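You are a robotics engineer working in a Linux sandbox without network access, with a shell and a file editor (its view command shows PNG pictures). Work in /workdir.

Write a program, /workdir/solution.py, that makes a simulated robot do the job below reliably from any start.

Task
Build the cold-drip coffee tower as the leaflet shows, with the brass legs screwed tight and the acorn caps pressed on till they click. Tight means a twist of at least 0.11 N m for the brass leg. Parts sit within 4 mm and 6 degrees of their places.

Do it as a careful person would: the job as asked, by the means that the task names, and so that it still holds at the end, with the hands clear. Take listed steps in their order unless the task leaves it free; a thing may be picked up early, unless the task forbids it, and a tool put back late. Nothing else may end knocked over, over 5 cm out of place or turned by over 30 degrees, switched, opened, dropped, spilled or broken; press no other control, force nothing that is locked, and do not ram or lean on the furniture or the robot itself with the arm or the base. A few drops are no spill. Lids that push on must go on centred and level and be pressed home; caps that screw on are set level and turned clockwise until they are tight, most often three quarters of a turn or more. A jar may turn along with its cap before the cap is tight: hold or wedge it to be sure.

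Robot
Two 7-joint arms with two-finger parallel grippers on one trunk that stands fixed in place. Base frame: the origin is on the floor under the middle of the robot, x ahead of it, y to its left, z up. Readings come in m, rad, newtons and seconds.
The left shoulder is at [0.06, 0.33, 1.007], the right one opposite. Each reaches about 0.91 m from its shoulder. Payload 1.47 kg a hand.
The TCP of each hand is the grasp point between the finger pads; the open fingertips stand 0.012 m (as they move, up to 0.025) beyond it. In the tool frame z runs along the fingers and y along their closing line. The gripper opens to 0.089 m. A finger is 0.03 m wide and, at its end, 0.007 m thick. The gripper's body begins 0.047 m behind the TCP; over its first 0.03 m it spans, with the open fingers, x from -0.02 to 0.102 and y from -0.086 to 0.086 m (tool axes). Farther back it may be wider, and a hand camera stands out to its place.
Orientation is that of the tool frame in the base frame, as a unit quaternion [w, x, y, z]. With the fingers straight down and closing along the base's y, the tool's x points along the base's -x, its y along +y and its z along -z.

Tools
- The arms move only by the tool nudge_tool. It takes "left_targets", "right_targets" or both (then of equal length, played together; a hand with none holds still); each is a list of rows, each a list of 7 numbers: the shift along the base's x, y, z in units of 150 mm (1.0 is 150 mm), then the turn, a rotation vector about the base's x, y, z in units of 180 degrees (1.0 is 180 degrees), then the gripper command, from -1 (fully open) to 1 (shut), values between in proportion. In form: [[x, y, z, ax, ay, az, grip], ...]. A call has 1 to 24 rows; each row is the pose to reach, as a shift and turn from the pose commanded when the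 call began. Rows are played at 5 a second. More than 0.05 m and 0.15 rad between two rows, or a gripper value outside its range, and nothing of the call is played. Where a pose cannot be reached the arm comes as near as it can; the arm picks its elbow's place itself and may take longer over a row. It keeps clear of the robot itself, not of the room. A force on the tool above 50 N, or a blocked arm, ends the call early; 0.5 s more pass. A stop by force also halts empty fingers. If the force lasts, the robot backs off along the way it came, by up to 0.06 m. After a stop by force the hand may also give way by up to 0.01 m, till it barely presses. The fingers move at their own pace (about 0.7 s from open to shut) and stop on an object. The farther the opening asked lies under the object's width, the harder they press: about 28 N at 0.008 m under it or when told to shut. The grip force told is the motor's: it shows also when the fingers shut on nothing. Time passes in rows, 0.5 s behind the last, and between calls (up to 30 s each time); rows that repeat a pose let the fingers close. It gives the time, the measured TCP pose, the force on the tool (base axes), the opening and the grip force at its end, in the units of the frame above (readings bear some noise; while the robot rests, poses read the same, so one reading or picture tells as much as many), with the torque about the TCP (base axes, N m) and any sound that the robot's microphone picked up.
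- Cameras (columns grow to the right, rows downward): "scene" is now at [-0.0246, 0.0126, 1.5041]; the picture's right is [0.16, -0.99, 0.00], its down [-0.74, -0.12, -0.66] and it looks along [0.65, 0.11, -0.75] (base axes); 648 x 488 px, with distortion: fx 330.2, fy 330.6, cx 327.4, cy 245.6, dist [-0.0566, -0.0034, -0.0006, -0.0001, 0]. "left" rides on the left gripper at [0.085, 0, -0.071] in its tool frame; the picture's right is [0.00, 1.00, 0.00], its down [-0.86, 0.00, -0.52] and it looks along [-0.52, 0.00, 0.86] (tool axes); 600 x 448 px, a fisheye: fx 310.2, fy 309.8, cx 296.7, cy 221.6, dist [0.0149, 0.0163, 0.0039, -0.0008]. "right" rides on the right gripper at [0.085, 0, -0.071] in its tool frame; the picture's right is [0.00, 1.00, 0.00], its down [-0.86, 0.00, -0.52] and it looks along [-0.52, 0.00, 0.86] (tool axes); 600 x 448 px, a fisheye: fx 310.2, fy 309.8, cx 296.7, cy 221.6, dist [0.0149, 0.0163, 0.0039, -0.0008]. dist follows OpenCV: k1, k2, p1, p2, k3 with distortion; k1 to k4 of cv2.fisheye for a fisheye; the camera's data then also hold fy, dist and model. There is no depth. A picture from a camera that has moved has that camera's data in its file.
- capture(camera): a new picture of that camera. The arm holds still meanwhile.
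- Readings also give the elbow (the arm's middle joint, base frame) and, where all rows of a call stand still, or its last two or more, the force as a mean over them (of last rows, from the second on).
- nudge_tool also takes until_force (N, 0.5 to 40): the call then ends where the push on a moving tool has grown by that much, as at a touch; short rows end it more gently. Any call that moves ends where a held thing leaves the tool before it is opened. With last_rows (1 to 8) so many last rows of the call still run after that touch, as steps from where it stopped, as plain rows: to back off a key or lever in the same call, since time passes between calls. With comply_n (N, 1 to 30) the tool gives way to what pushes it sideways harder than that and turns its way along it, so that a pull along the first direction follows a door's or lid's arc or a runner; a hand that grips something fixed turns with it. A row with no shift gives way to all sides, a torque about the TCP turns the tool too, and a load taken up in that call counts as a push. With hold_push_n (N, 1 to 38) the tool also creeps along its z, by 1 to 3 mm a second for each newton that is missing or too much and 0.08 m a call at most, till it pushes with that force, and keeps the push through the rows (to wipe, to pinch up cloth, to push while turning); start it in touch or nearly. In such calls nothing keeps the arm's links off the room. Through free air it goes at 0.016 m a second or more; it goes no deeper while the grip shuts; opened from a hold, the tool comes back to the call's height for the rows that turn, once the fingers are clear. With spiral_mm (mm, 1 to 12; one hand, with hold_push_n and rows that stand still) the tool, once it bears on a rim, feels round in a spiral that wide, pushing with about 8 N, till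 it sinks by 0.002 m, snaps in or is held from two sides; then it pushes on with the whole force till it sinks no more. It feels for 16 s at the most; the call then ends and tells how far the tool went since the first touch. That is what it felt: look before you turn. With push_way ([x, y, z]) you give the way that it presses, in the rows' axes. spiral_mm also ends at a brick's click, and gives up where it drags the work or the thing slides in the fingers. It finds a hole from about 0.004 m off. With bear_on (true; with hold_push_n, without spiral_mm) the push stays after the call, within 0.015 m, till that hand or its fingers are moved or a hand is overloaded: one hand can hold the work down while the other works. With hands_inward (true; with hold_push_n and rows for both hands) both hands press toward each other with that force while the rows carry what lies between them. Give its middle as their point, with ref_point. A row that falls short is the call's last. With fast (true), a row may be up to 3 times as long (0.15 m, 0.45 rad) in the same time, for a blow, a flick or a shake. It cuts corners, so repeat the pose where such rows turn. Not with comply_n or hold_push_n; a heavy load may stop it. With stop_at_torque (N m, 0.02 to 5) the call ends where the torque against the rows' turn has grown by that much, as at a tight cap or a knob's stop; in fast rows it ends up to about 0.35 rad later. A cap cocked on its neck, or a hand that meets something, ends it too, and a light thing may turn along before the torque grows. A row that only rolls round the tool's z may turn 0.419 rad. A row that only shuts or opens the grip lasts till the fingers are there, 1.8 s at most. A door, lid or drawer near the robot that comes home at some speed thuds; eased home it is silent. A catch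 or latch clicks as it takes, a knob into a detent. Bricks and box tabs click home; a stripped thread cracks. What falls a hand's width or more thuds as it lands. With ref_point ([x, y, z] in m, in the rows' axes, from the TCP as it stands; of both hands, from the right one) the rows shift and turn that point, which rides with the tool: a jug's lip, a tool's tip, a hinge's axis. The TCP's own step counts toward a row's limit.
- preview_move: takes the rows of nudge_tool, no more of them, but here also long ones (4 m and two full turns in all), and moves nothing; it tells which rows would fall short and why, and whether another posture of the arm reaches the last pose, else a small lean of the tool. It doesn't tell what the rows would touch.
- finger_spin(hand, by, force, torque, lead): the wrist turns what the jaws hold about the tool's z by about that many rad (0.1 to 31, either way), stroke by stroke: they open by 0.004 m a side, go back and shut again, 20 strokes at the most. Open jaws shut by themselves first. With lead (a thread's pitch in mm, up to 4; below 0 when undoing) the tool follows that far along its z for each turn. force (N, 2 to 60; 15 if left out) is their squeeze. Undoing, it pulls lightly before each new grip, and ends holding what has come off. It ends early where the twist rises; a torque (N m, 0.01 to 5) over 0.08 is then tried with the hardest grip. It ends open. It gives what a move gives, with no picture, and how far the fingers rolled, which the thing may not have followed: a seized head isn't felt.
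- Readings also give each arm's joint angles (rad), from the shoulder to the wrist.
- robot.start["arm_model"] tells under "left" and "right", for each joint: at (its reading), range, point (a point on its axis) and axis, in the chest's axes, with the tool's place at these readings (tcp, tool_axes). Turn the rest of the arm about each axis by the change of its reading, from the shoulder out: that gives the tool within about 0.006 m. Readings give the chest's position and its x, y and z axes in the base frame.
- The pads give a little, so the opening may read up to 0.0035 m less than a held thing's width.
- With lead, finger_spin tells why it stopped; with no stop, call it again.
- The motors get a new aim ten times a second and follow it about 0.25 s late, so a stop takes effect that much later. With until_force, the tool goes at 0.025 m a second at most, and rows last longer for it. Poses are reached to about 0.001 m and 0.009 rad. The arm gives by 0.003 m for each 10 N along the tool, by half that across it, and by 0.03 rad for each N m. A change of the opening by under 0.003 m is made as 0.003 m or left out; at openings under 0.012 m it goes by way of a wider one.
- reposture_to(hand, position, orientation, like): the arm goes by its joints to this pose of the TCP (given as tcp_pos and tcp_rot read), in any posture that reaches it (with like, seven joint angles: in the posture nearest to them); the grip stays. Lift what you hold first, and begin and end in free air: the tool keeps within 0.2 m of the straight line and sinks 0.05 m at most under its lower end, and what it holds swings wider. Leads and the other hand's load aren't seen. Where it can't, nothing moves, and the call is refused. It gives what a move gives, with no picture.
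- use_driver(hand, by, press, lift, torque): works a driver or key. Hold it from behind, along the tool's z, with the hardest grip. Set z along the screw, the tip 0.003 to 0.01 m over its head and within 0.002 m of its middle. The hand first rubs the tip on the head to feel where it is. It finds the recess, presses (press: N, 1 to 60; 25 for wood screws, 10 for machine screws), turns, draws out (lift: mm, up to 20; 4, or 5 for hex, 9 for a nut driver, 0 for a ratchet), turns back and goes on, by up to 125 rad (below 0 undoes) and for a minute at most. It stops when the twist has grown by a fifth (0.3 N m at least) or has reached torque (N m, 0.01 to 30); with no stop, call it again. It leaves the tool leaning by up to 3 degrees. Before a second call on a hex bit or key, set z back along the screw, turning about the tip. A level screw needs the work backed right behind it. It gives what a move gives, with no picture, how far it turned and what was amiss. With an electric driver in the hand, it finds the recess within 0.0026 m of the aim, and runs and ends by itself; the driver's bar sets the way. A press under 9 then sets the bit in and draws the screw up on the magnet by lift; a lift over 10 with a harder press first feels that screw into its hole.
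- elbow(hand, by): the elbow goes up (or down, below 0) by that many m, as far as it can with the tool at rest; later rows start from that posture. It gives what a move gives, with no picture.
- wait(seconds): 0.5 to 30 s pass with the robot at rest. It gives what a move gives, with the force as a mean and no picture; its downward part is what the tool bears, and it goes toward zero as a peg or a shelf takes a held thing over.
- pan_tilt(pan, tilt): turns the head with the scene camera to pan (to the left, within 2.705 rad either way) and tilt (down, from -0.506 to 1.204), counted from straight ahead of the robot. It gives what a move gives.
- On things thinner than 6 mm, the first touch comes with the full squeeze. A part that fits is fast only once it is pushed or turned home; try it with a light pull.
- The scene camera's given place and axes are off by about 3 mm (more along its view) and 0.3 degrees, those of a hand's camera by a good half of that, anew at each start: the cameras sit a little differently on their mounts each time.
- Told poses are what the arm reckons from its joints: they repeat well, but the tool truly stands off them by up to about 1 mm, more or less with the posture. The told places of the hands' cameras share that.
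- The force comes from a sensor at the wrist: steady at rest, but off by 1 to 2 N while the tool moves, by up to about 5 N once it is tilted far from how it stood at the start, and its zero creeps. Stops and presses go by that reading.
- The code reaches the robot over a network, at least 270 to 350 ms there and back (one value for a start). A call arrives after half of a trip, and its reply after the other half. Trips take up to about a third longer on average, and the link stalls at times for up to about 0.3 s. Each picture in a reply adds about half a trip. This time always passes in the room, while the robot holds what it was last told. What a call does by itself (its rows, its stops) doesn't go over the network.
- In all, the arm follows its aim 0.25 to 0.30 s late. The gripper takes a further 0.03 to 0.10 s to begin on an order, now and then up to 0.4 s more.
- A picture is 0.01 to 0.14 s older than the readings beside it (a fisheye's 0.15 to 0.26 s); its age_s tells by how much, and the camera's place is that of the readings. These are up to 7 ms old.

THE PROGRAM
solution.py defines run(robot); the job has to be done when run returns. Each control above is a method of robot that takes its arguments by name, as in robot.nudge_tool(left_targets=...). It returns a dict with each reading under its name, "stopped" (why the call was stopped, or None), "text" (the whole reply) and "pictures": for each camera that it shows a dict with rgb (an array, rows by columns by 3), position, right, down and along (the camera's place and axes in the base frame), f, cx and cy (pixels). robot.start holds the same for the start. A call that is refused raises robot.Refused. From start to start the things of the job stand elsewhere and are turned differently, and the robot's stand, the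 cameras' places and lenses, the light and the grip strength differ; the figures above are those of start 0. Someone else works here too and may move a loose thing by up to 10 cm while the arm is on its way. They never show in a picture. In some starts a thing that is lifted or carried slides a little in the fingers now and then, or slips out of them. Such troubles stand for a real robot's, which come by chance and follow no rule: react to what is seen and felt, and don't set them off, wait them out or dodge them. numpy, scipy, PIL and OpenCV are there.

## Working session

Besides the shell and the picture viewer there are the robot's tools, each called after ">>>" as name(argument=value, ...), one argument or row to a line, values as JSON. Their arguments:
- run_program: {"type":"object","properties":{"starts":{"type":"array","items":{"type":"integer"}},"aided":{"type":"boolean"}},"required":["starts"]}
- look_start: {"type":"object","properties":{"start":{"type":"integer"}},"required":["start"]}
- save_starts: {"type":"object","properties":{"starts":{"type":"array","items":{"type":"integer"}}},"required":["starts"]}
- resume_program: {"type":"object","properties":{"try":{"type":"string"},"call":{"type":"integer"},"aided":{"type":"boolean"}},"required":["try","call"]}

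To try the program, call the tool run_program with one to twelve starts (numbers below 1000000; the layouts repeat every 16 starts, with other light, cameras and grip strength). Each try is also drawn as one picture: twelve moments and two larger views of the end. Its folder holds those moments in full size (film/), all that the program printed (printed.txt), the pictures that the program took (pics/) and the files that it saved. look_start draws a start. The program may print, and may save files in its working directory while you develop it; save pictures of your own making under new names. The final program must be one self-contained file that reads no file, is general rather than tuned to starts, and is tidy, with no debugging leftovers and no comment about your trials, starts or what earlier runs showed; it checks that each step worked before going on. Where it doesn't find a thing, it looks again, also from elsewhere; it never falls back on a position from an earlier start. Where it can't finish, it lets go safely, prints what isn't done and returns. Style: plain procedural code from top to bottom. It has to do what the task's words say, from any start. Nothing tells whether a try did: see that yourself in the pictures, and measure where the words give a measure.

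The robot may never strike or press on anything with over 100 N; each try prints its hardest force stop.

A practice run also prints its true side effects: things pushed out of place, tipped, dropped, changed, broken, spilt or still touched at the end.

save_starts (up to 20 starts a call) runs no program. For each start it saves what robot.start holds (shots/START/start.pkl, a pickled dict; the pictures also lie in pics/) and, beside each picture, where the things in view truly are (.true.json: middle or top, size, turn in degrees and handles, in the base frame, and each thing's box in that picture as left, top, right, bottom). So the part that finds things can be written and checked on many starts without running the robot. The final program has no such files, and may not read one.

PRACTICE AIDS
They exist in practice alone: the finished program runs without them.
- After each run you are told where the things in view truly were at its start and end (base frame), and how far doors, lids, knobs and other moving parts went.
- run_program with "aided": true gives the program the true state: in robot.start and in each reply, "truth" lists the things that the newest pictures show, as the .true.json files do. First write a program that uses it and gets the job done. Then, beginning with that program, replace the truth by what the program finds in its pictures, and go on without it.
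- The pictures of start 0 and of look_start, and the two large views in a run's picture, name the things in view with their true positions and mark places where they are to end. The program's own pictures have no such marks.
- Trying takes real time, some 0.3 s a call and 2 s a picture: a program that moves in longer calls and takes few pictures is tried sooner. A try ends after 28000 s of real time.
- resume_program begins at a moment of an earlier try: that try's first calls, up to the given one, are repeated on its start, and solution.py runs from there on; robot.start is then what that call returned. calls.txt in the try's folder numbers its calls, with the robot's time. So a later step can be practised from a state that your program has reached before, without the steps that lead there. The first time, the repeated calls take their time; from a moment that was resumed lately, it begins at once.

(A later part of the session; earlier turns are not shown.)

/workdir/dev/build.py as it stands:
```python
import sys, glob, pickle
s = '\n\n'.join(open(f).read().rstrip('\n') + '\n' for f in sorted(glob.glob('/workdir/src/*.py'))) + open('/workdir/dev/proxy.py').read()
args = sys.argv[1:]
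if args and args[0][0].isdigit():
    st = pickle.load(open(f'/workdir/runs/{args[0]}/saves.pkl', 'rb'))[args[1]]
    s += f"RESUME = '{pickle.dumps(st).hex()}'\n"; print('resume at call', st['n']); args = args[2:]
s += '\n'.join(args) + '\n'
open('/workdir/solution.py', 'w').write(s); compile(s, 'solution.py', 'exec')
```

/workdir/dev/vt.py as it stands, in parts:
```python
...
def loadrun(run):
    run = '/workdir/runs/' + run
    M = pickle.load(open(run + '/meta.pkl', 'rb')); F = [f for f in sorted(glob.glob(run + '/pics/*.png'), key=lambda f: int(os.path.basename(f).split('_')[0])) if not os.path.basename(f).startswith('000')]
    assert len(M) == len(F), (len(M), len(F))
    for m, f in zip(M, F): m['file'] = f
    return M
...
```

```bash
cd /workdir && cat src/e_handle.py
```

```text
# ---------------------------------------------------------------- handling

def look_at(arm, world, xy, z, turn=0.0, tilt=0.3):
    go(arm, world, over(arm, xy, z, turn, tilt))
    return look(arm)


def taken(world, place, but):
    """Whether another thing stands at a place."""
    return any(aside(place[None], solid_of(other))[0] < 0 and abs(other['place'][2] - place[2]) < 0.015
               for other in world['things'] if other is not but)


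def hunt(arm, world, thing):
    """Looks for a loose thing, standing or toppled, from more and more sides until it is found."""
    part, around = thing['part'], thing['place']
    height = max(1.0, around[2] + 0.17)
    floors = {TRAY, TABLE, *(deck[3] for deck in decks(world) if apart(deck[0], around) < 0.15)}
    perches = {TRAY if thing['lying'] else around[2], part['level']} - floors
    views = [look_at(arm, world, around[:2] - [0.03, 0], height)]
    for x, y, radius in ((-0.09, 0.08, 0.125), (-0.09, -0.08, 0.2), (0.04, 0, 0.28)):
        views = views[-2:] + [look_at(arm, world, around[:2] + [x, y], height)]
        found = [(score, place, False) for level in floors | perches
                 for place, score in find(views, part, np.array([*around[:2], level, 0]), radius, 5)
                 if (level in perches or has_footing(world, place)) and not taken(world, place, thing)]
        if 'side' in part and not any(score > SURE_MATCH for score, _, _ in found):
            found += [(score - 0.03, place, True) for level in floors
                      for place, score in find_lying(views, part, np.array([*around[:2], level, 0]), radius)
                      if has_footing(world, np.array([*place[:2], level]))]
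        score, place, lying = max(found, key=lambda item: item[0], default=(0, None, False))
        dbg('hunt', part['name'], score, place, lying, 'other', max([f[0] for f in found if f[2] != lying], default=0))
        if score > GOOD_MATCH + 0.08:
            thing.update(place=place, lying=lying, hunted=True)
            return
    raise Unfinished(f"the {part['name']} cannot be found")


def gripping(arm, part):
    return abs(arm['gap'] - part['width']) < 0.005


def grasp(arm, world, thing, pose):
    """Shuts the jaws on a thing in a planned pose; False if the thing is not where it was."""
    part = thing['part']
    grip = turned(pose[:2] - thing['place'][:2], -thing['place'][3]), pose[3] - thing['place'][3]

    def sighted(views):
        if thing['lying']:
            place, score = track_lying(views, part, thing['place'])
        else:
            place, _ = track(views, part, thing['place'])
            score = match(views[-1:], part['model'], place)[0]
        dbg('sighted', part['name'], (place - thing['place']) * 1000, score, TRUTH(part, place))
        if score < (WEAK_MATCH if thing.get('hunted') else GOOD_MATCH):
            return False
        thing['place'] = place
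        pose[:2], pose[3] = place[:2] + turned(grip[0], place[3]), place[3] + grip[1]
        return True

    pose = pose.copy()
    arm['opening'] = part['opening']
    hover = 0.02 + (part['radius'] + 0.007 if thing['lying'] else part['height'] - part['tip'])
    go(arm, world, pose + [0, 0, hover, 0, 0])
    views = [look(arm)]
    if not sighted(views):
        return False
    settle(arm, np.array([*pose[:2], arm['goal'][2], pose[3], arm['tilt']]))
    if not feel(arm, pose, force=3, step=0.005):
        travel(arm, [pose], rest=1)
        if sighted(views + [look(arm)]):
            settle(arm, pose)
            jaws(arm, 0.0)
            if gripping(arm, part):
                return True
            jaws(arm, part['opening'])
    travel(arm, [leaning(arm, shifted(arm, z=hover))], step=0.01)
    return False


def hand_heading(arm):
    y = arm['rotation'].as_matrix()[:, 1]
    return arm['heading'] + wrap(np.arctan2(y[0], -y[1]) - arm['heading'])


def held_place(arm, hold):
    """The place of a thing in the hand. A hold is its [x, y, z, yaw] counted from the TCP and the
    heading, and then the hand's tilt at which it is upright."""
    heading = hand_heading(arm)
    return np.array([*(arm['position'][:2] + turned(hold, heading)), arm['position'][2] + hold[2], heading + hold[3]])


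def note_hold(arm, thing, hold):
    """Books a thing as held; its load is given room to sag."""
    hull, to_tool = hull_points(thing['part'], hold), aim(0, hold[4]).inv()
    arm.update(held=thing, hold=hold, hull=to_tool.apply(hull), load=to_tool.apply([*hull, *(hull - 0.02 * UP)]))


def drop_hold(arm):
    arm.update(held=None, load=np.zeros((0, 3)))


def seen_hold(arm):
    """Looks how the held thing sits in the fingers, in case it has slid."""
    part, view = arm['held']['part'], look(arm)
    model, turn = part.get('held', part['model']), 0.01 * ('half' in part)

    def scene(hold):
        level = aim(hand_heading(arm), hold[4]) * arm['rotation'].inv()
        position = arm['position'] + level.apply(view['position'] - arm['position'])
        return [({**view, 'position': position, 'axes': level.apply(view['axes'])}, model, held_place(arm, hold))]

    def merit(hold):
        (levelled, _, place), = scene(hold)
        return match([levelled], model, place)[0]

    def pixel(hold):
        return outline(*scene(hold)[0])[0][0].mean(0)

    kept = fit_edges(scene, arm['hold'], (0.0005, 0.0007, 0.0005, turn, 0.003))
    ahead, up = np.meshgrid(np.arange(-0.008, 0.008, 0.0007),
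                            np.arange(0.003, max(-0.035, part['tip'] - part['height']), -0.0007))
    holds = kept + np.outer(ahead, [1, 0, 0, 0, 0]) + np.outer(up, [0, 0, 1, 0, 0])
    scores = match([scene(kept)[0][0]], model, [held_place(arm, hold) for hold in holds], blur=1.0)
    slid = holds[np.argmax(scores - 25 * abs(ahead.ravel()) - 3 * abs(up.ravel()))]
    slid = fit_edges(scene, slid, (0.001, 0.0007, 0.001, turn, 0.015))
    dbg('hold', part['name'], (kept - arm['hold']) * 1000, merit(kept), (slid - arm['hold']) * 1000, merit(slid),
        TRUTH(part, held_place(arm, kept), arm['heading']))
    has_slid = merit(slid) > max(GOOD_MATCH, 1.5 * merit(kept)) and apart(pixel(slid), pixel(kept)) > 2.5
    if has_slid: dbg('NOTE slid', apart(pixel(slid), pixel(kept)))
    return slid if has_slid else kept


def lift(arm, thing):
    """Draws the gripped thing straight up; one that sinks far in the fingers is set back."""
    start, heading, offset = pose_of(arm), hand_heading(arm), thing['place'][:3] - arm['position']
    hold = np.array([*turned(offset, -heading), offset[2], thing['place'][3] - heading, arm['tilt']])
    hold[1] *= 'half' in thing['part']
    note_hold(arm, thing, hold)
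    arm['heard'] = ''
    travel(arm, [leaning(arm, shifted(arm, z=0.04))], step=0.008, rest=2)
    if not gripping(arm, thing['part']) or (not thing.get('set back') and seen_hold(arm)[2] < hold[2] - 0.01):
        dbg('NOTE set back')
        if arm['gap'] > 0.003:
            feel(arm, start, step=0.003)
        thing['set back'] = True
        raise Slipped


def seat_place(part, host, corner):
    x, y, _, yaw = host['place']
    return np.array([*(turned((0, 0) if corner is None else CORNERS[corner], yaw) + [x, y]), part['seat'], yaw])


def move_tower(world, old, new):
    """Moves everything built along with one of its parts."""
    old = old.copy()
    turn = wrap(new[3] - old[3], np.pi)
    for thing in world['things']:
        if thing['built']:
            x, y, z, yaw = thing['place']
            thing['place'] = np.array([*(new[:2] + turned([x, y] - old[:2], turn)), z, yaw + turn])


def laden(world, host):
    """The host's part, its model joined by those of the things that were built after it."""
    built = [thing for thing in world['things'] if thing['built']]
    after = [thing for thing in built[[thing is host for thing in built].index(True) + 1:] if thing['part'] is not FILTER]
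    models = [placed(thing['part']['model'], turned(thing['place'] - host['place'], -host['place'][3]),
                     thing['place'][2] - host['place'][2]) for thing in after]
    whole = {**host['part'], 'model': np.vstack([host['part'].get('fitted', host['part']['model']), *models])}
    for model, thing in zip(models, after):
        if apart(thing['place'], host['place']) < 0.01:
            whole['core'] = model
    return whole


def sight_tower(world, view, host):
    """Corrects the tower's place by the part that is to carry the next one; False if it is not seen."""
    part = laden(world, host)
    place, score = track([view], part, host['place'])
    if score < GOOD_MATCH:
        other, better = find([view], part, host['place'], 0.11)[0]
        if better > score + 0.05:
            place, score = (other if 'half' in part else np.append(other[:3], place[3])), better
    dbg('tower', part['name'], (place - host['place']) * 1000, score, TRUTH(host['part'], place))
    if score >= FAIR_MATCH:
        move_tower(world, host['place'], place)
    return score >= FAIR_MATCH


def sight_seat(arm, world, part, host, corner, pose):
    """Measures a seat from close by, with the hand turned as it will be when it sets the part."""
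    def view_from(xy, z):
        go(arm, world, [*xy, z, *pose[3:]])
        view = look(arm)
        return masked(view, arm['position'] + arm['rotation'].apply(arm['load'])) if arm['held'] else view

    top = host['place'][2] + host['part']['height']
    for turn, rise in ((0.0, 0.1), (0.8, 0.13), (-0.8, 0.16)):
        view = view_from(host['place'][:2] - 0.065 * direction(pose[3] + turn), top + rise)
        if sight_tower(world, view, host):
            break
    else:
        raise Unfinished(f"the seat of the {part['name']} cannot be seen")
    seat = seat_place(part, host, corner)
    if 'half' in part:
        pins = at_corners(pin_top(part['depth']))
        top, score = refine([view], pins, seat, (0.0005, 0.0005, 0, 0.005), reaches=(3, 2, 1.5))
        dbg('pins', (top - seat) * 1000, score)
        seat = top
    elif part is POST or part is CAP:
        view = view_from(seat[:2] - 0.025 * direction(pose[3]), top + 0.06)
        pin_foot = np.array([*seat[:2], host['place'][2], 0])
        top, score = refine([view], pin_top(host['part']['depth']), pin_foot, (0.001, 0.001, 0, 0), reaches=(5, 3, 2))
        dbg('pin', (top - seat)[:2] * 1000, score)
        seat[:2] = top[:2]
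    return seat


def seating_pose(arm, seat, heading):
    """The pose, turned about to the heading, that puts the held thing upright on its seat."""
    hold = arm['hold']
    if 'half' in arm['held']['part']:
        heading += wrap(seat[3] - hold[3] - heading, np.pi)
    return np.array([*(seat[:2] - turned(hold, heading)), seat[2] - hold[2], heading, hold[4]])


def set_down(arm, world, seat, heading):
    """Lowers the held thing onto its seat, feeling for the opening if need be; True if it went home."""
    thing = arm['held']
    part = thing['part']
    above = np.array([0, 0, part['depth'] + 0.012, 0, 0])
    go(arm, world, seating_pose(arm, seat, heading) + above)
    if not gripping(arm, part):
        raise Slipped
    note_hold(arm, thing, seen_hold(arm))
    home = seating_pose(arm, seat, heading)
    bottom = home - [0, 0, part['slack'] + 0.005, 0, 0]

    def excess():
        return arm['position'][2] - home[2]

    if not feel(arm, home + above, step=0.005):
        travel(arm, [home + above], rest=1)
        if not feel(arm, home + above / 2, step=0.004) and not feel(arm, bottom):
            return False
    dbg('over seat', (arm['position'] - home[:3]) * 1000)
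    if excess() > part['slack']:
        feel(arm, bottom - [0, 0, 0.008, 0, 0], force=9)
        dbg('NOTE pushed', (arm['position'] - home[:3]) * 1000)
    if excess() > part['slack']:
        follow(arm, [pose_of(arm)], rest=2, hold_push_n=8, spiral_mm=4, push_way=[0, 0, -1])
        feel(arm, shifted(arm, z=bottom[2] - arm['goal'][2]))
        dbg('after spiral', (arm['position'] - home[:3]) * 1000)
    return abs(excess()) <= part['slack']


def let_go(arm, part):
    jaws(arm, part['opening'])
    drop_hold(arm)


def tray_poses(arm, world, turns, tilt):
    """Poses in which the held thing rests well inside a tray, round about where it was stored."""
    poses = []
    for spot in grid_around(arm['held']['stock'], 0.24, 0.02):
        if beside_trays(world, spot) < -0.035 - arm['held']['part']['radius']:
            for heading in bearing(arm, spot) + np.array(turns):
                hull = aim(heading, tilt).apply(arm['hull'])
                poses.append(np.array([*(spot[:2] - hull[:, :2].mean(0)), TRAY - hull[:, 2].min(), heading, tilt]))
    return poses


def put_aside(arm, world, turns=(0, 0.5, -0.5), tilt=None):
    """Sets the held thing down by feel on a free spot of a tray, a shelf on its rack, and lets go."""
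    thing = arm['held']
    if 'half' in thing['part']:
        poses = [seating_pose(arm, thing['stock'], thing['place'][3] - arm['hold'][3])]
    else:
        poses = tray_poses(arm, world, turns, tilt or arm['hold'][4])
    points, columns = np.vstack([hand_points(thing['part']['opening']), arm['hull']]), solids(world, thing)
    pose = min(poses, key=lambda pose: crowding(points, pose, columns) + 0.02 * apart(pose, thing['stock'])
               + (not in_reach(arm, pose + [0, 0, 0.04, 0, 0])))
    dbg('NOTE aside', pose, thing['stock'], crowding(points, pose, columns), len(poses))
    go(arm, world, pose)
    if not feel(arm, pose + [0, 0, 0.012, 0, 0], force=3, step=0.004):
        feel(arm, pose - [0, 0, 0.015, 0, 0], force=3)
    middle = arm['position'] + arm['rotation'].apply(arm['hull'].mean(0))
    thing.update(place=np.array([*middle[:2], *thing['stock'][2:]]), lying=False)
    let_go(arm, thing['part'])


def lying_grip(arm, thing, along, turn, tilt):
    """The pose that grips a lying thing so far from its foot, the camera turned so far from its top."""
    part, place = thing['part'], thing['place']
    xy = place[:2] + (along - part['waist']) * direction(place[3])
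    heading = bearing(arm, xy) + wrap(place[3] + turn - bearing(arm, xy))
    z = place[2] - min(0.012, part['axis'] - 0.002) + tip_depth(part['width'], tilt)
    return np.array([*(xy - fingertip(part['width']) * np.sin(tilt) * direction(heading)), z, heading, tilt])


def stand_up(arm, world, thing):
    """Grips a toppled thing by its waist and tips the hand until it stands on a tray.
    A thing that cannot be gripped that way is only laid somewhere handier."""
    part = thing['part']
    back, forward = (-0.15, 1.15) if part is CAP else (-0.3, 1.27)
    points, columns = hand_points(part['opening']), solids(world, thing)
    ways = [(part['waist'], 0, back)]
    ways += [(part['waist'] * (0.5 if part is CAP else 1), turn, tilt) for turn in (0, np.pi) for tilt in (0, 0.25, 0.5)]

    def cost(way):
        pose = lying_grip(arm, thing, *way)
        awkward = abs(pose[3] - bearing(arm, pose)) > 2.8 or not in_reach(arm, pose + [0, 0, 0.04, 0, 0])
        return crowding(points, pose, columns) + 0.05 * (way is not ways[0]) + 0.02 * way[2] + 10 * awkward

    way = min(ways, key=cost)
    dbg('NOTE lying', way, [round(cost(way), 3) for way in ways])
    if cost(way) > 0.3:
        raise Unfinished(f"the toppled {part['name']} cannot be gripped")
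    if not grasp(arm, world, thing, lying_grip(arm, thing, *way)):
        return
    laying = uprighting(part, thing['place']).inv()
    hull = thing['place'][:3] + laying.apply(hull_points(part, np.array([0, 0, -part['waist'], 0])))
    hull = arm['rotation'].inv().apply(hull - arm['position'])
    arm.update(held=thing, hold=np.array([0, 0, 0, 0, way[2]]), hull=hull, load=hull)
    travel(arm, [leaning(arm, shifted(arm, z=0.04))], step=0.008, rest=1)
    if not gripping(arm, part):
        raise Slipped
    if way is ways[0]:
        put_aside(arm, world, tilt=forward)
        park(arm, world)
    else:
        put_aside(arm, world, turns=(1.6, -1.6) if way[1] else (0,))


def seated(arm, world, thing, seat):
    """Backs off from a thing that was let go, and looks whether it stands on its seat.
    A tight leg and a cap that has clicked are known to."""
    part = thing['part']
    thing.update(place=seat.copy(), built=part is LEG or thing['clicked'])
    go(arm, world, shifted(arm, z=part['height'] - part['tip'] + 0.02))
    place, score = track([look(arm)], {**part, 'model': part.get('fitted', part['model'])}, seat, radius=0.005)
    dbg('seated', part['name'], (place - seat) * 1000, score, TRUTH(part, place))
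    if not thing['built'] and score > FAIR_MATCH and apart(place, seat) < 0.0038:
        thing.update(place=place, built=True)
    if thing['built']:
        world['things'].sort(key=lambda other: other is thing)
    return thing['built']


def carry_home(arm, world, seat, host, corner, pose):
    """Sets the held thing on its seat, at a second go after a new look; the seat, or None if that fails."""
    part = arm['held']['part']
    for second in (False, True):
        if second:
            seat = sight_seat(arm, world, part, host, corner, pose)
        if set_down(arm, world, seat, pose[3]) and not DEV['refuse'](part):
            return seat
        dbg('NOTE not home')
        travel(arm, [leaning(arm, shifted(arm, z=part['depth'] + 0.02))], step=0.005)
    return None


def fit(arm, world, thing, host, corner=None, fasten=None):
    """Takes a thing to its seat on the host, fastens it there and checks it.
    After each mishap the thing is looked for anew, and the work is taken up from there."""
    part, seat = thing['part'], None
    for attempt in range(9):
        if attempt:
            hunt(arm, world, thing)
        arm['opening'] = part['opening']
        try:
            if thing['lying']:
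                stand_up(arm, world, thing)
                continue
            take, put = plan_carry(arm, world, thing, seat_place(part, host, corner))
            if seat is None:
                seat = sight_seat(arm, world, part, host, corner, put)
            if not grasp(arm, world, thing, take):
                continue
            lift(arm, thing)
            if DEV['topple'](arm, world, thing): continue
            seat = carry_home(arm, world, seat, host, corner, put)
            if seat is None:
                put_aside(arm, world)
                continue
        except Slipped:
            dbg('SLIPPED')
            let_go(arm, part)
            thing.update(place=np.array([*arm['position'][:2], *thing['stock'][2:]]), lying=False)
            continue
        if fasten:
            fasten(arm, world, thing, seat)
        else:
            let_go(arm, part)
        thing['clicked'] = part is CAP and 'snap' in arm['heard']
        if seated(arm, world, thing, seat):
            return
        seat = None
    raise Unfinished(f"the {part['name']} could not be fitted")
```

```bash
cd /workdir && python3 dev/build.py "DEV['TOPPLE']={'carafe':[(0.5,1.0)],'grounds cup':[(-0.8,1.0)],'stem filter':[(0.8,1.0)],'black post':[(0,0.4)],'acorn cap':[(1.5,1.0)],'drip tank':[(0.6,0.7)]}" && tail -2 solution.py && cat dev/odd.py dev/show.py dev/hv.py && ls runs | tail -8
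```

```text
DEV['topple'] = _topple
DEV['TOPPLE']={'carafe':[(0.5,1.0)],'grounds cup':[(-0.8,1.0)],'stem filter':[(0.8,1.0)],'black post':[(0,0.4)],'acorn cap':[(1.5,1.0)],'drip tank':[(0.6,0.7)]}
import sys,re,glob
for f in sorted(glob.glob(f'/workdir/runs/{sys.argv[1]}*/log.txt')):
    print('##',f.split('/')[-2]); sec=''
    for l in open(f):
        l=l.rstrip(); odd=False
        if '=====' in l: sec=l.split()[2]; continue
        m=re.search(r'TRUE-est (\S+) (\S+) z(\S+) tilt (\S+)',l)
        if '> hold' in l and m and (abs(float(m[3]))>1.5 or float(m[4])>1): odd=True
        if '> seated' in l and m and (abs(float(m[3]))>1.5 and 'cap' not in l or float(m[4])>1): odd=True
        if any(k in l for k in('hunt','SLIP','spiral','heard','blocked','reach','Unfinished:','left the tool','Error','NOTE')) and "heard: snap']" not in l and 'hunt base' not in l: odd=True
        m=re.search(r'> (sighted|tower|seated) .*\] (\S+)',l)
        if m and float(m[2])<float(sys.argv[2] if len(sys.argv)>2 else 0.42): odd=True
        if '> hold' in l: l=re.sub(r'(\.\d)\d+',r'\1',l) if 0 else l
        if odd: print(sec,re.sub(r' +',' ',l)[:230])
import sys,re,glob
f=glob.glob(f'/workdir/runs/{sys.argv[1]}*/log.txt')[0]
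L=open(f).read().split('\n'); a=int(sys.argv[2]) if len(sys.argv)>2 else 0; b=int(sys.argv[3]) if len(sys.argv)>3 else 10**6
n=0
for l in L:
    m=re.match(r'\s*(\d+) ',l)
    if m: n=int(m[1])
    if a<=n<=b and ' capture ' not in l:
        l=re.sub(r'^\s*(\d+)\s+\d+\.\d ',r'\1 ',l); l=re.sub(r'Tz\S+ ','',l); l=l.replace("{'until_force': ",'u{').replace('J6,7 ','')
        print(re.sub(r' +',' ',l)[:170])
exec(open('/workdir/dev/vt.py').read())
def holds(run):
    """(arm, part, true place, tilt, first) for each hold check, with the hold that the grasp gave."""
    M = loadrun(run); byn = {m['n']: m for m in M}
    S = list(pickle.load(open(f'/workdir/runs/{run}/saves.pkl', 'rb')).values())[-1]
    out, m, hold, first = [], None, None, True
    def tr(m, name):
        tcp = np.array(m['read'][m['cam'] + '_tcp_pos'])
        T = [t for t in m['truth'] if t['name'] == _TN.get(name, name)]
        t = min(T, key=lambda t: np.linalg.norm(t['centre'] - tcp)) if T else None
        if not t or apart(t['centre'], tcp) > 0.12: return None, None
        return np.array([*t['centre'][:2], t['foot_top_z'][0], np.radians(t['yaw'])]), t['tilt']
    def mk(m):
        name = m['cam']; side = 1 if name == 'left' else -1
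        arm = {'name': name, 'robot': Fake(loadpic(m['file'])), 'heard': '', 'mount': S['arms'][name == 'right']['mount'], 'side': side, 'shoulder': np.array([0.06, 0.33 * side, 1.007])}
        note(arm, m['read']); accept_pose(arm); return arm
    for l in open(f'/workdir/runs/{run}/log.txt'):
        if ' capture ' in l: m = byn[int(l.split()[0])]
        elif l.strip().startswith('> sighted '):
            name = l.strip()[10:].split(' [')[0]; ms = m
        elif l.strip().startswith('> hold '):
            name = l.strip()[7:].split(' [')[0]; part = PARTS[name]
            first = ms is not None
            if first:
                a = mk(ms); P, _ = tr(ms, name)
                if P is None: hold = None; continue
                heading, offset = hand_heading(a), P[:3] - a['position']
                hold = np.array([*turned(offset, -heading), part['level'] - a['position'][2], P[3] - heading, a['tilt']])
                if 'half' not in part: hold[:2] = 0
                ms = None
            if hold is None: continue
            arm = mk(m); arm.update(hold=hold.copy(), held={'part': part})
            out.append((arm, part, *tr(m, name), first, m))
    return out
def TRUTH(*a): return ''
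022_start43
022_start45
023_start40
024_start40
025_start34
026_start34
027_start38
027_start39
```

>>> run_program(
  starts=[38],
  aided=true,
)

```text
start 38: the program ran to its end; ended at 1057 s after 280 calls; force stops 0; side effects: none; picture: runs/028_start38/film.png
truly, at the start (base frame, m): coffee tower base middle [0.662, 0.001, 0.77], turned 127.0 degrees; wide-hole shelf middle [0.492, 0.349, 0.785], turned -90.0 degrees; narrow-hole shelf middle [0.656, 0.35, 0.785], turned -90.0 degrees; black post middle [0.479, -0.214, 0.819], turned -88.0 degrees; black post middle [0.559, -0.211, 0.819], turned -88.0 degrees; black post middle [0.638, -0.207, 0.819], turned -88.0 degrees; black post middle [0.718, -0.204, 0.819], turned -88.0 degrees; cold brew carafe middle [0.491, -0.392, 0.801], turned -88.0 degrees; grounds cup middle [0.602, -0.397, 0.795], turned -88.0 degrees; stem filter middle [0.543, -0.313, 0.802], turned -88.0 degrees; drip tank middle [0.721, -0.379, 0.811], turned -88.0 degrees; drip tank lid middle [0.68, -0.28, 0.777], turned -88.0 degrees; brass leg middle [0.454, 0.212, 0.832], turned -90.0 degrees; brass leg middle [0.534, 0.213, 0.832], turned -90.0 degrees; brass leg middle [0.614, 0.213, 0.832], turned -90.0 degrees; brass leg middle [0.694, 0.214, 0.832], turned -90.0 degrees
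truly, at the end (base frame, m): coffee tower base middle [0.515, 0.0, 0.77], turned 131.0 degrees; wide-hole shelf middle [0.515, 0.0, 0.895], turned 130.0 degrees; narrow-hole shelf middle [0.656, 0.35, 0.785], turned -90.0 degrees; black post middle [0.478, -0.213, 0.819], turned -80.0 degrees; black post middle [0.559, -0.211, 0.819], turned -88.0 degrees; black post middle [0.638, -0.207, 0.819], turned -88.0 degrees; black post middle [0.718, -0.204, 0.819], turned -88.0 degrees; cold brew carafe middle [0.517, -0.001, 0.819], turned -142.0 degrees; grounds cup middle [0.504, -0.254, 0.798], turned -135.0 degrees; stem filter middle [0.477, -0.298, 0.773], turned -101.0 degrees; drip tank middle [0.721, -0.379, 0.811], turned -88.0 degrees; drip tank lid middle [0.68, -0.28, 0.777], turned -88.0 degrees; brass leg middle [0.59, -0.012, 0.85], turned -105.0 degrees; brass leg middle [0.517, -0.075, 0.85], turned -117.0 degrees; brass leg middle [0.513, 0.075, 0.85], turned -105.0 degrees; brass leg middle [0.441, 0.012, 0.85], turned -119.0 degrees
Stopped: the grounds cup cannot be found.
Not done: set cup, set filter, set posts, lay narrow shelf, press caps, set tank, set lid
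```

```bash
cd /workdir && python3 dev/odd.py 028; cat dev/vt.py
```

```text
## 028_start38
set_carafe  > NOTE topple 0.5 1
set_carafe  > NOTE aside [ 0.5182 -0.3315 0.838 0.5368 1.05 ] [ 0.4912 -0.3919 0.761 0. ] 0.02709 71
set_carafe  > hunt carafe 0.532 [ 0.5137 -0.352 0.7971 3.7332] True other 0.2097
set_carafe  > NOTE lying (0.076, 0, -0.3) [-0.006, np.float64(0.056), np.float64(0.08), np.float64(0.141), np.float64(0.056), 0.055, 0.06]
set_carafe  > NOTE aside [ 0.497 -0.378 0.8435 0.4074 1.27 ] [ 0.4912 -0.3919 0.761 0. ] 0.012 213
set_carafe  > hunt carafe 0.5584 [ 0.5116 -0.3714 0.761 0. ] False other 0.2595
set_cup  > NOTE topple -0.8 1
set_cup  > NOTE aside [ 0.481 -0.2421 0.8231 -0.6374 1. ] [ 0.6018 -0.3975 0.761 0. ] 0.08076 69
set_cup  > hunt grounds cup 0.3652 [ 0.4585 -0.2763 0.7821 3.428 ] True other 0.2984
set_cup  > hunt grounds cup 0.3181 [ 0.6579 -0.2118 0.7882 4.9409] True other 0.2463
set_cup  > hunt grounds cup 0.3434 [ 0.7251 -0.2083 0.788 4.7455] True other 0.2135
set_cup  > Unfinished: the grounds cup cannot be found
import sys, json, glob, os, pickle, time
for _f in sorted(glob.glob('/workdir/src/*.py')): exec(open(_f).read())
np.set_printoptions(precision=4, suppress=True, linewidth=200)
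def dbg(*a): pass
def loadpic(path):
    d = json.load(open(path[:-4] + '.json'))
    for k in ('position', 'right', 'down', 'along', 'dist'): d[k] = np.array(d[k], float)
    d['rgb'] = cv2.imread(path)[..., ::-1].copy()
    return d
class Fake:
    def __init__(s, pic): s.pic = pic
    def capture(s, camera): return {'pictures': {camera: s.pic}}
def loadrun(run):
    run = '/workdir/runs/' + run
    M = pickle.load(open(run + '/meta.pkl', 'rb')); F = [f for f in sorted(glob.glob(run + '/pics/*.png'), key=lambda f: int(os.path.basename(f).split('_')[0])) if not os.path.basename(f).startswith('000')]
    assert len(M) == len(F), (len(M), len(F))
    for m, f in zip(M, F): m['file'] = f
    return M
def view_of(m, mount=None):
    pic = loadpic(m['file'])
    if m['cam'] == 'scene': return prepare(pic)
    arm = {'name': m['cam'], 'robot': Fake(pic), 'heard': '', 'mount': np.zeros(6) if mount is None else mount}
    note(arm, m['read']); return look(arm)
def true(M, name):
    T = {}
    for m in M:
        for t in m['truth']:
            if t['name'] == name: T[tuple(t['centre'])] = np.array([*t['centre'][:2], t['foot_top_z'][0], np.radians(t['yaw'])])
    return list(T.values())
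def draw(view, items, zoom=4, pad=12, size=None):
    ms=[outline(view,m,p) for m,p in items]
    allp=np.vstack([m[0][0] for m in ms]); H,W=view['rgb'].shape[:2]
    lo=np.clip(allp.min(0)-pad,0,[W-20,H-20]).astype(int); hi=np.clip(allp.max(0)+pad,20,[W,H]).astype(int)
    if size:
        c=(lo+hi)/2; half=max(hi-lo)/2; zoom=size/(2*half); lo=c-half
        im=cv2.warpAffine(view['rgb'],np.array([[zoom,0,-lo[0]*zoom],[0,zoom,-lo[1]*zoom]]),(size,size),flags=cv2.INTER_CUBIC)
    else:
        im=cv2.warpAffine(view['rgb'],np.array([[zoom,0,-lo[0]*zoom],[0,zoom,-lo[1]*zoom]],float),tuple(((hi-lo)*zoom).astype(int)),flags=cv2.INTER_CUBIC)
    for (mid,n),col in zip(ms,[(255,0,255),(0,255,0),(0,255,255),(255,255,0)]*20):
        for p in mid[0]: cv2.circle(im,tuple(int(x) for x in np.clip(np.round((p-lo)*zoom*16),-1e6,1e6)),18,col,-1,cv2.LINE_AA,4)
    return im
def sheet(ims,cols,path='/workdir/v/a.png'):
    h=max(i.shape[0] for i in ims); w=max(i.shape[1] for i in ims)
    ims=[np.pad(i,((0,h-i.shape[0]),(0,w-i.shape[1]),(0,0))) for i in ims]
    while len(ims)%cols: ims.append(ims[0]*0)
    cv2.imwrite(path,np.vstack([np.hstack(ims[i:i+cols]) for i in range(0,len(ims),cols)])[...,::-1])
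import re
PARTS = {p['name']: p for p in (BASE, LEG, CARAFE, WIDE, CUP, FILTER, POST, NARROW, CAP, TANK, LID)}
_TN = {'carafe': 'cold brew carafe', 'lid': 'drip tank lid', 'base': 'coffee tower base'}
def events(run, kind):
    """(meta, part, true place or None, tilt, mount, line) for each capture followed by a dbg line of this kind."""
    M = loadrun(run); byn = {m['n']: m for m in M}
    S = list(pickle.load(open(f'/workdir/runs/{run}/saves.pkl', 'rb')).values())[-1]
    out, m = [], None
    for l in open(f'/workdir/runs/{run}/log.txt'):
        if ' capture ' in l: m = byn[int(l.split()[0])]
        elif l.strip().startswith('> ' + kind + ' '):
            name = l.strip()[len(kind) + 3:].split(' [')[0]; part = PARTS[name]
            tcp = np.array(m['read'][m['cam'] + '_tcp_pos'])
            T = [t for t in m['truth'] if t['name'] == _TN.get(name, name)]
            t = min(T, key=lambda t: np.linalg.norm(t['centre'] - tcp)) if T else None
            if t and apart(t['centre'], tcp) > 0.12: t = None
            out.append((m, part, np.array([*t['centre'][:2], t['foot_top_z'][0], np.radians(t['yaw'])]) if t else None, t and t['tilt'], S['arms'][m['cam'] == 'right']['mount'], l.strip()))
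    return out
```

View /workdir/runs/028_start38/film.png

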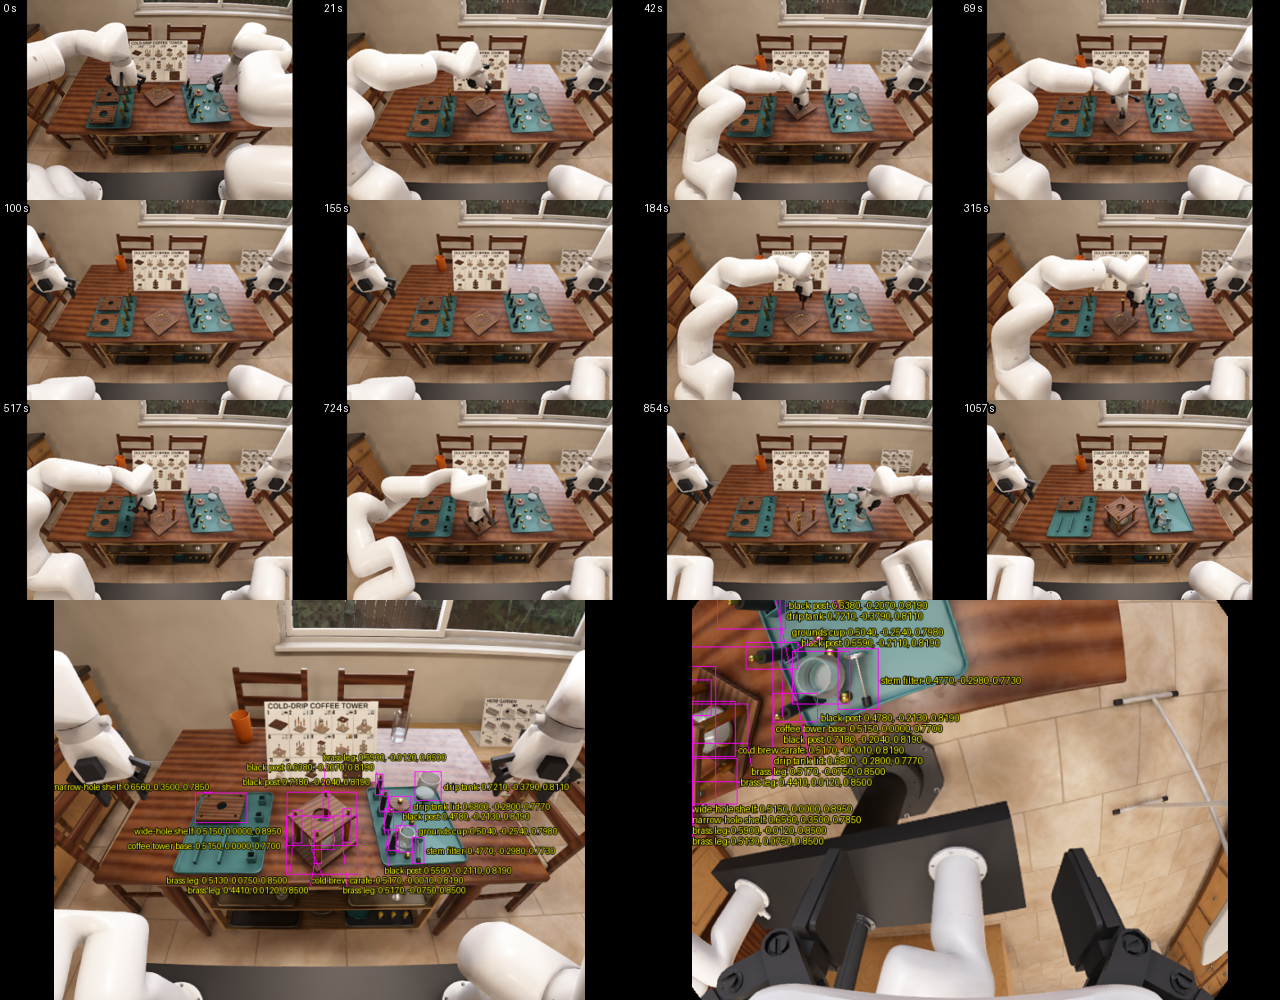

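```bash
cd /workdir && cat > /tmp/t1.py <<'E'
exec(open('/workdir/dev/vt.py').read())
M=loadrun('028_start38'); last={}
for i,m in enumerate(M):
    for t in m['truth']:
        if t['name'] in('stem filter','grounds cup','cold brew carafe'):
            k=(tuple(np.round(t['centre'],3)),t['tilt'])
            if last.get(t['name'])!=k: print(i,m['n'],t['name'],*k); last[t['name']]=k
ids=[i for i,m in enumerate(M) if m['cam']=='right']
print(ids)
E
python3 /tmp/t1.py; python3 dev/show.py 028 178 225
```

```text
0 6 cold brew carafe (np.float64(0.491), np.float64(-0.392), np.float64(0.801)) 0
0 6 grounds cup (np.float64(0.602), np.float64(-0.397), np.float64(0.795)) 0
0 6 stem filter (np.float64(0.543), np.float64(-0.313), np.float64(0.802)) 0
47 172 cold brew carafe (np.float64(0.49), np.float64(-0.392), np.float64(0.841)) 0
48 181 cold brew carafe (np.float64(0.543), np.float64(-0.332), np.float64(0.797)) 90
48 181 stem filter (np.float64(0.477), np.float64(-0.301), np.float64(0.773)) 98
52 202 cold brew carafe (np.float64(0.511), np.float64(-0.371), np.float64(0.801)) 0
52 202 stem filter (np.float64(0.477), np.float64(-0.298), np.float64(0.773)) 98
56 214 cold brew carafe (np.float64(0.511), np.float64(-0.372), np.float64(0.841)) 0
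57 217 cold brew carafe (np.float64(0.516), np.float64(-0.001), np.float64(0.861)) 0
58 224 cold brew carafe (np.float64(0.517), np.float64(-0.001), np.float64(0.819)) 0
68 262 grounds cup (np.float64(0.601), np.float64(-0.397), np.float64(0.835)) 0
69 270 grounds cup (np.float64(0.504), np.float64(-0.254), np.float64(0.798)) 10
[13, 14, 15, 16, 17, 18, 19, 44, 45, 46, 47, 48, 49, 50, 51, 52, 53, 54, 55, 56, 57, 58, 65, 66, 67, 68, 69, 70, 71, 72]
178 r 518.8 -331.4 918.3 F[-0.8, -0.1, 0.1] gap73.6 [-0.4, -0.2] 
179 r 518.8 -331.4 918.2 F[-0.9, -0.2, 0.2] gap73.6 [-0.4, -0.2] 
180 r 521.2 -311.4 1000.2 F[0.0, 0.0, -0.3] gap73.6 [0.9, 0.3] 
182 r 461.5 -232.1 999.9 F[0.0, 0.2, -0.4] gap73.6 [0.9, 0.4] 
 > hunt carafe 0.532 [ 0.5137 -0.352 0.7971 3.7332] True other 0.2097
 > NOTE lying (0.076, 0, -0.3) [-0.006, np.float64(0.056), np.float64(0.08), np.float64(0.141), np.float64(0.056), 0.055, 0.06]
184 r 487.1 -300.0 931.0 F[-0.6, -0.1, -0.4] gap73.6 [1.0, 1.4] 
185 r 508.2 -355.6 874.0 F[-0.2, 0.1, -0.4] gap73.6 [0.5, 2.2] 
 > sighted carafe [ 3.8 3.4 -0.7 12.9] 0.4337 TRUE-est 25.4 16.6 z-37.5 tilt 90
187 r 512.5 -352.8 874.0 F[-0.2, 0.2, -0.3] gap73.6 [0.5, 2.2] 
188 r 512.1 -352.4 811.2 F[-0.6, 0.3, -0.1] gap73.6 [0.4, 1.8] u{3} 
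189 r 511.9 -352.2 811.3 F[-0.4, 0.3, -0.3] gap73.6 [0.4, 1.8] 
 > sighted carafe [ 0.2 0.1 -0.1 4.6] 0.422 TRUE-est 25.3 16.6 z-37.3 tilt 90
191 r 511.9 -352.2 811.2 F[-0.5, 0.0, -0.2] gap73.6 [0.4, 1.8] 
192 r 512.6 -352.4 811.6 F[-0.8, 0.3, 2.3] gap51.5 [0.4, 1.8] 
193 r 512.1 -352.3 850.9 F[-0.1, 0.0, -1.2] gap51.5 [0.5, 2.0] 
 > NOTE aside [ 0.497 -0.378 0.8435 0.4074 1.27 ] [ 0.4912 -0.3919 0.761 0. ] 0.012 213
194 r 503.8 -366.3 941.2 F[-0.3, 0.2, -1.7] gap51.5 [0.9, 1.7] 
195 r 497.0 -377.8 939.7 F[-1.2, -0.2, -0.6] gap51.5 [-0.0, 1.7] 
196 r 497.5 -378.0 897.5 F[-1.5, -0.1, -0.5] gap51.5 [0.0, 1.2] u{3} 
197 r 496.9 -378.3 855.3 F[-1.4, 0.0, -0.6] gap51.5 [0.1, 0.8] u{3} 
198 r 497.0 -377.4 842.6 F[-0.9, -0.2, -0.1] gap51.5 [0.1, 0.8] u{3} row 9 (right hand): TOUCH 
199 r 497.0 -377.3 842.6 F[-1.0, -0.3, -0.1] gap73.6 [0.1, 0.8] 
200 r 399.8 -420.6 1099.7 F[0.1, 0.4, -0.4] gap73.6 [1.6, 0.4] 
201 r 480.5 -371.5 999.8 F[-0.2, 0.2, -0.3] gap73.6 [1.0, 0.5] 
203 r 421.3 -291.9 999.8 F[-0.1, 0.0, -0.1] gap73.6 [1.0, 0.5] 
 > hunt carafe 0.5584 [ 0.5116 -0.3714 0.761 0. ] False other 0.2595
 > plan carafe 0.5198 take [ 0.5116 -0.3714 0.847 0.3086 0.05 ] put [ 0.516 -0.0008 0.865 2.2254 0.05 ] turns 0.4 1.6
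205 r 511.7 -371.7 884.3 F[-0.3, 0.6, -0.3] gap73.6 [0.9, -0.1] 
 > sighted carafe [-0.3 -0.1 0. 0. ] 0.6774 TRUE-est -0.3 0.4 z0.0 tilt 0
207 r 511.7 -371.3 884.3 F[-0.1, 0.3, 0.0] gap73.6 [0.9, -0.1] 
208 r 511.7 -371.1 846.6 F[-0.2, 0.5, -0.2] gap73.6 [0.8, -0.0] u{3} 
209 r 511.6 -371.3 846.8 F[0.0, 0.2, -0.2] gap73.6 [0.8, -0.0] 
 > sighted carafe [0. 0. 0. 0.] 0.5 TRUE-est -0.3 0.4 z0.0 tilt 0
211 r 511.6 -371.3 846.7 F[-0.2, 0.5, 0.2] gap73.6 [0.8, -0.0] 
212 r 511.6 -371.5 846.9 F[-0.1, 0.6, -0.2] gap51.5 [0.8, -0.0] 
213 r 511.4 -371.9 886.8 F[0.0, 0.2, -1.1] gap51.5 [0.9, -0.1] 
 > hold carafe [0.2 0. 0.6 0. 3.3] 0.5414 [0.4 0. 0.8 0. 5.8] 0.5361 TRUE-est -0.4 0.0 z-0.5 tilt 0
215 r 514.4 -148.7 1042.3 F[0.3, -0.1, -0.9] gap51.5 [1.3, -0.8] 
216 r 516.0 -0.3 906.9 F[-0.2, 0.5, -1.1] gap51.5 [1.2, -1.2] 
 > hold carafe [0.4 0.1 1.1 0. 3.6] 0.7857 [0.6 0.1 1.2 0. 5.7] 0.7814 TRUE-est -0.7 0.3 z-1.1 tilt 0
218 r 516.2 -1.0 881.1 F[-0.3, 0.3, -1.0] gap51.5 [1.2, -1.2] u{4} 
219 r 516.2 -1.2 880.8 F[-0.4, 0.3, -1.1] gap51.5 [1.2, -1.2] 
220 r 516.1 -0.7 872.6 F[-0.1, 0.5, -1.0] gap51.5 [1.2, -1.2] u{4} 
221 r 516.3 -0.5 864.8 F[0.2, 0.4, -0.1] gap51.5 [1.1, -1.1] u{4} row 6 (right hand): TOUCH 
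 > over seat [0.1 0.3 1. ]
222 r 516.3 -0.5 864.8 F[-0.2, 0.3, -0.3] gap73.6 [1.1, -1.1] 
223 r 516.3 -1.0 901.8 F[-0.4, 0.3, -0.4] gap73.6 [1.2, -1.2] 
 > seated carafe [0.5 0. 0. 0. ] 0.8059 TRUE-est 0.5 -0.3 z0.0 tilt 0
225 r 457.9 -211.0 1001.3 F[0.0, -0.2, -0.5] gap73.6 [1.3, -0.3] 
```

```bash
cd /workdir && python3 dev/build.py && tail -1 solution.py && cp -r src /tmp/src_v4
```

```text
(no output)
```

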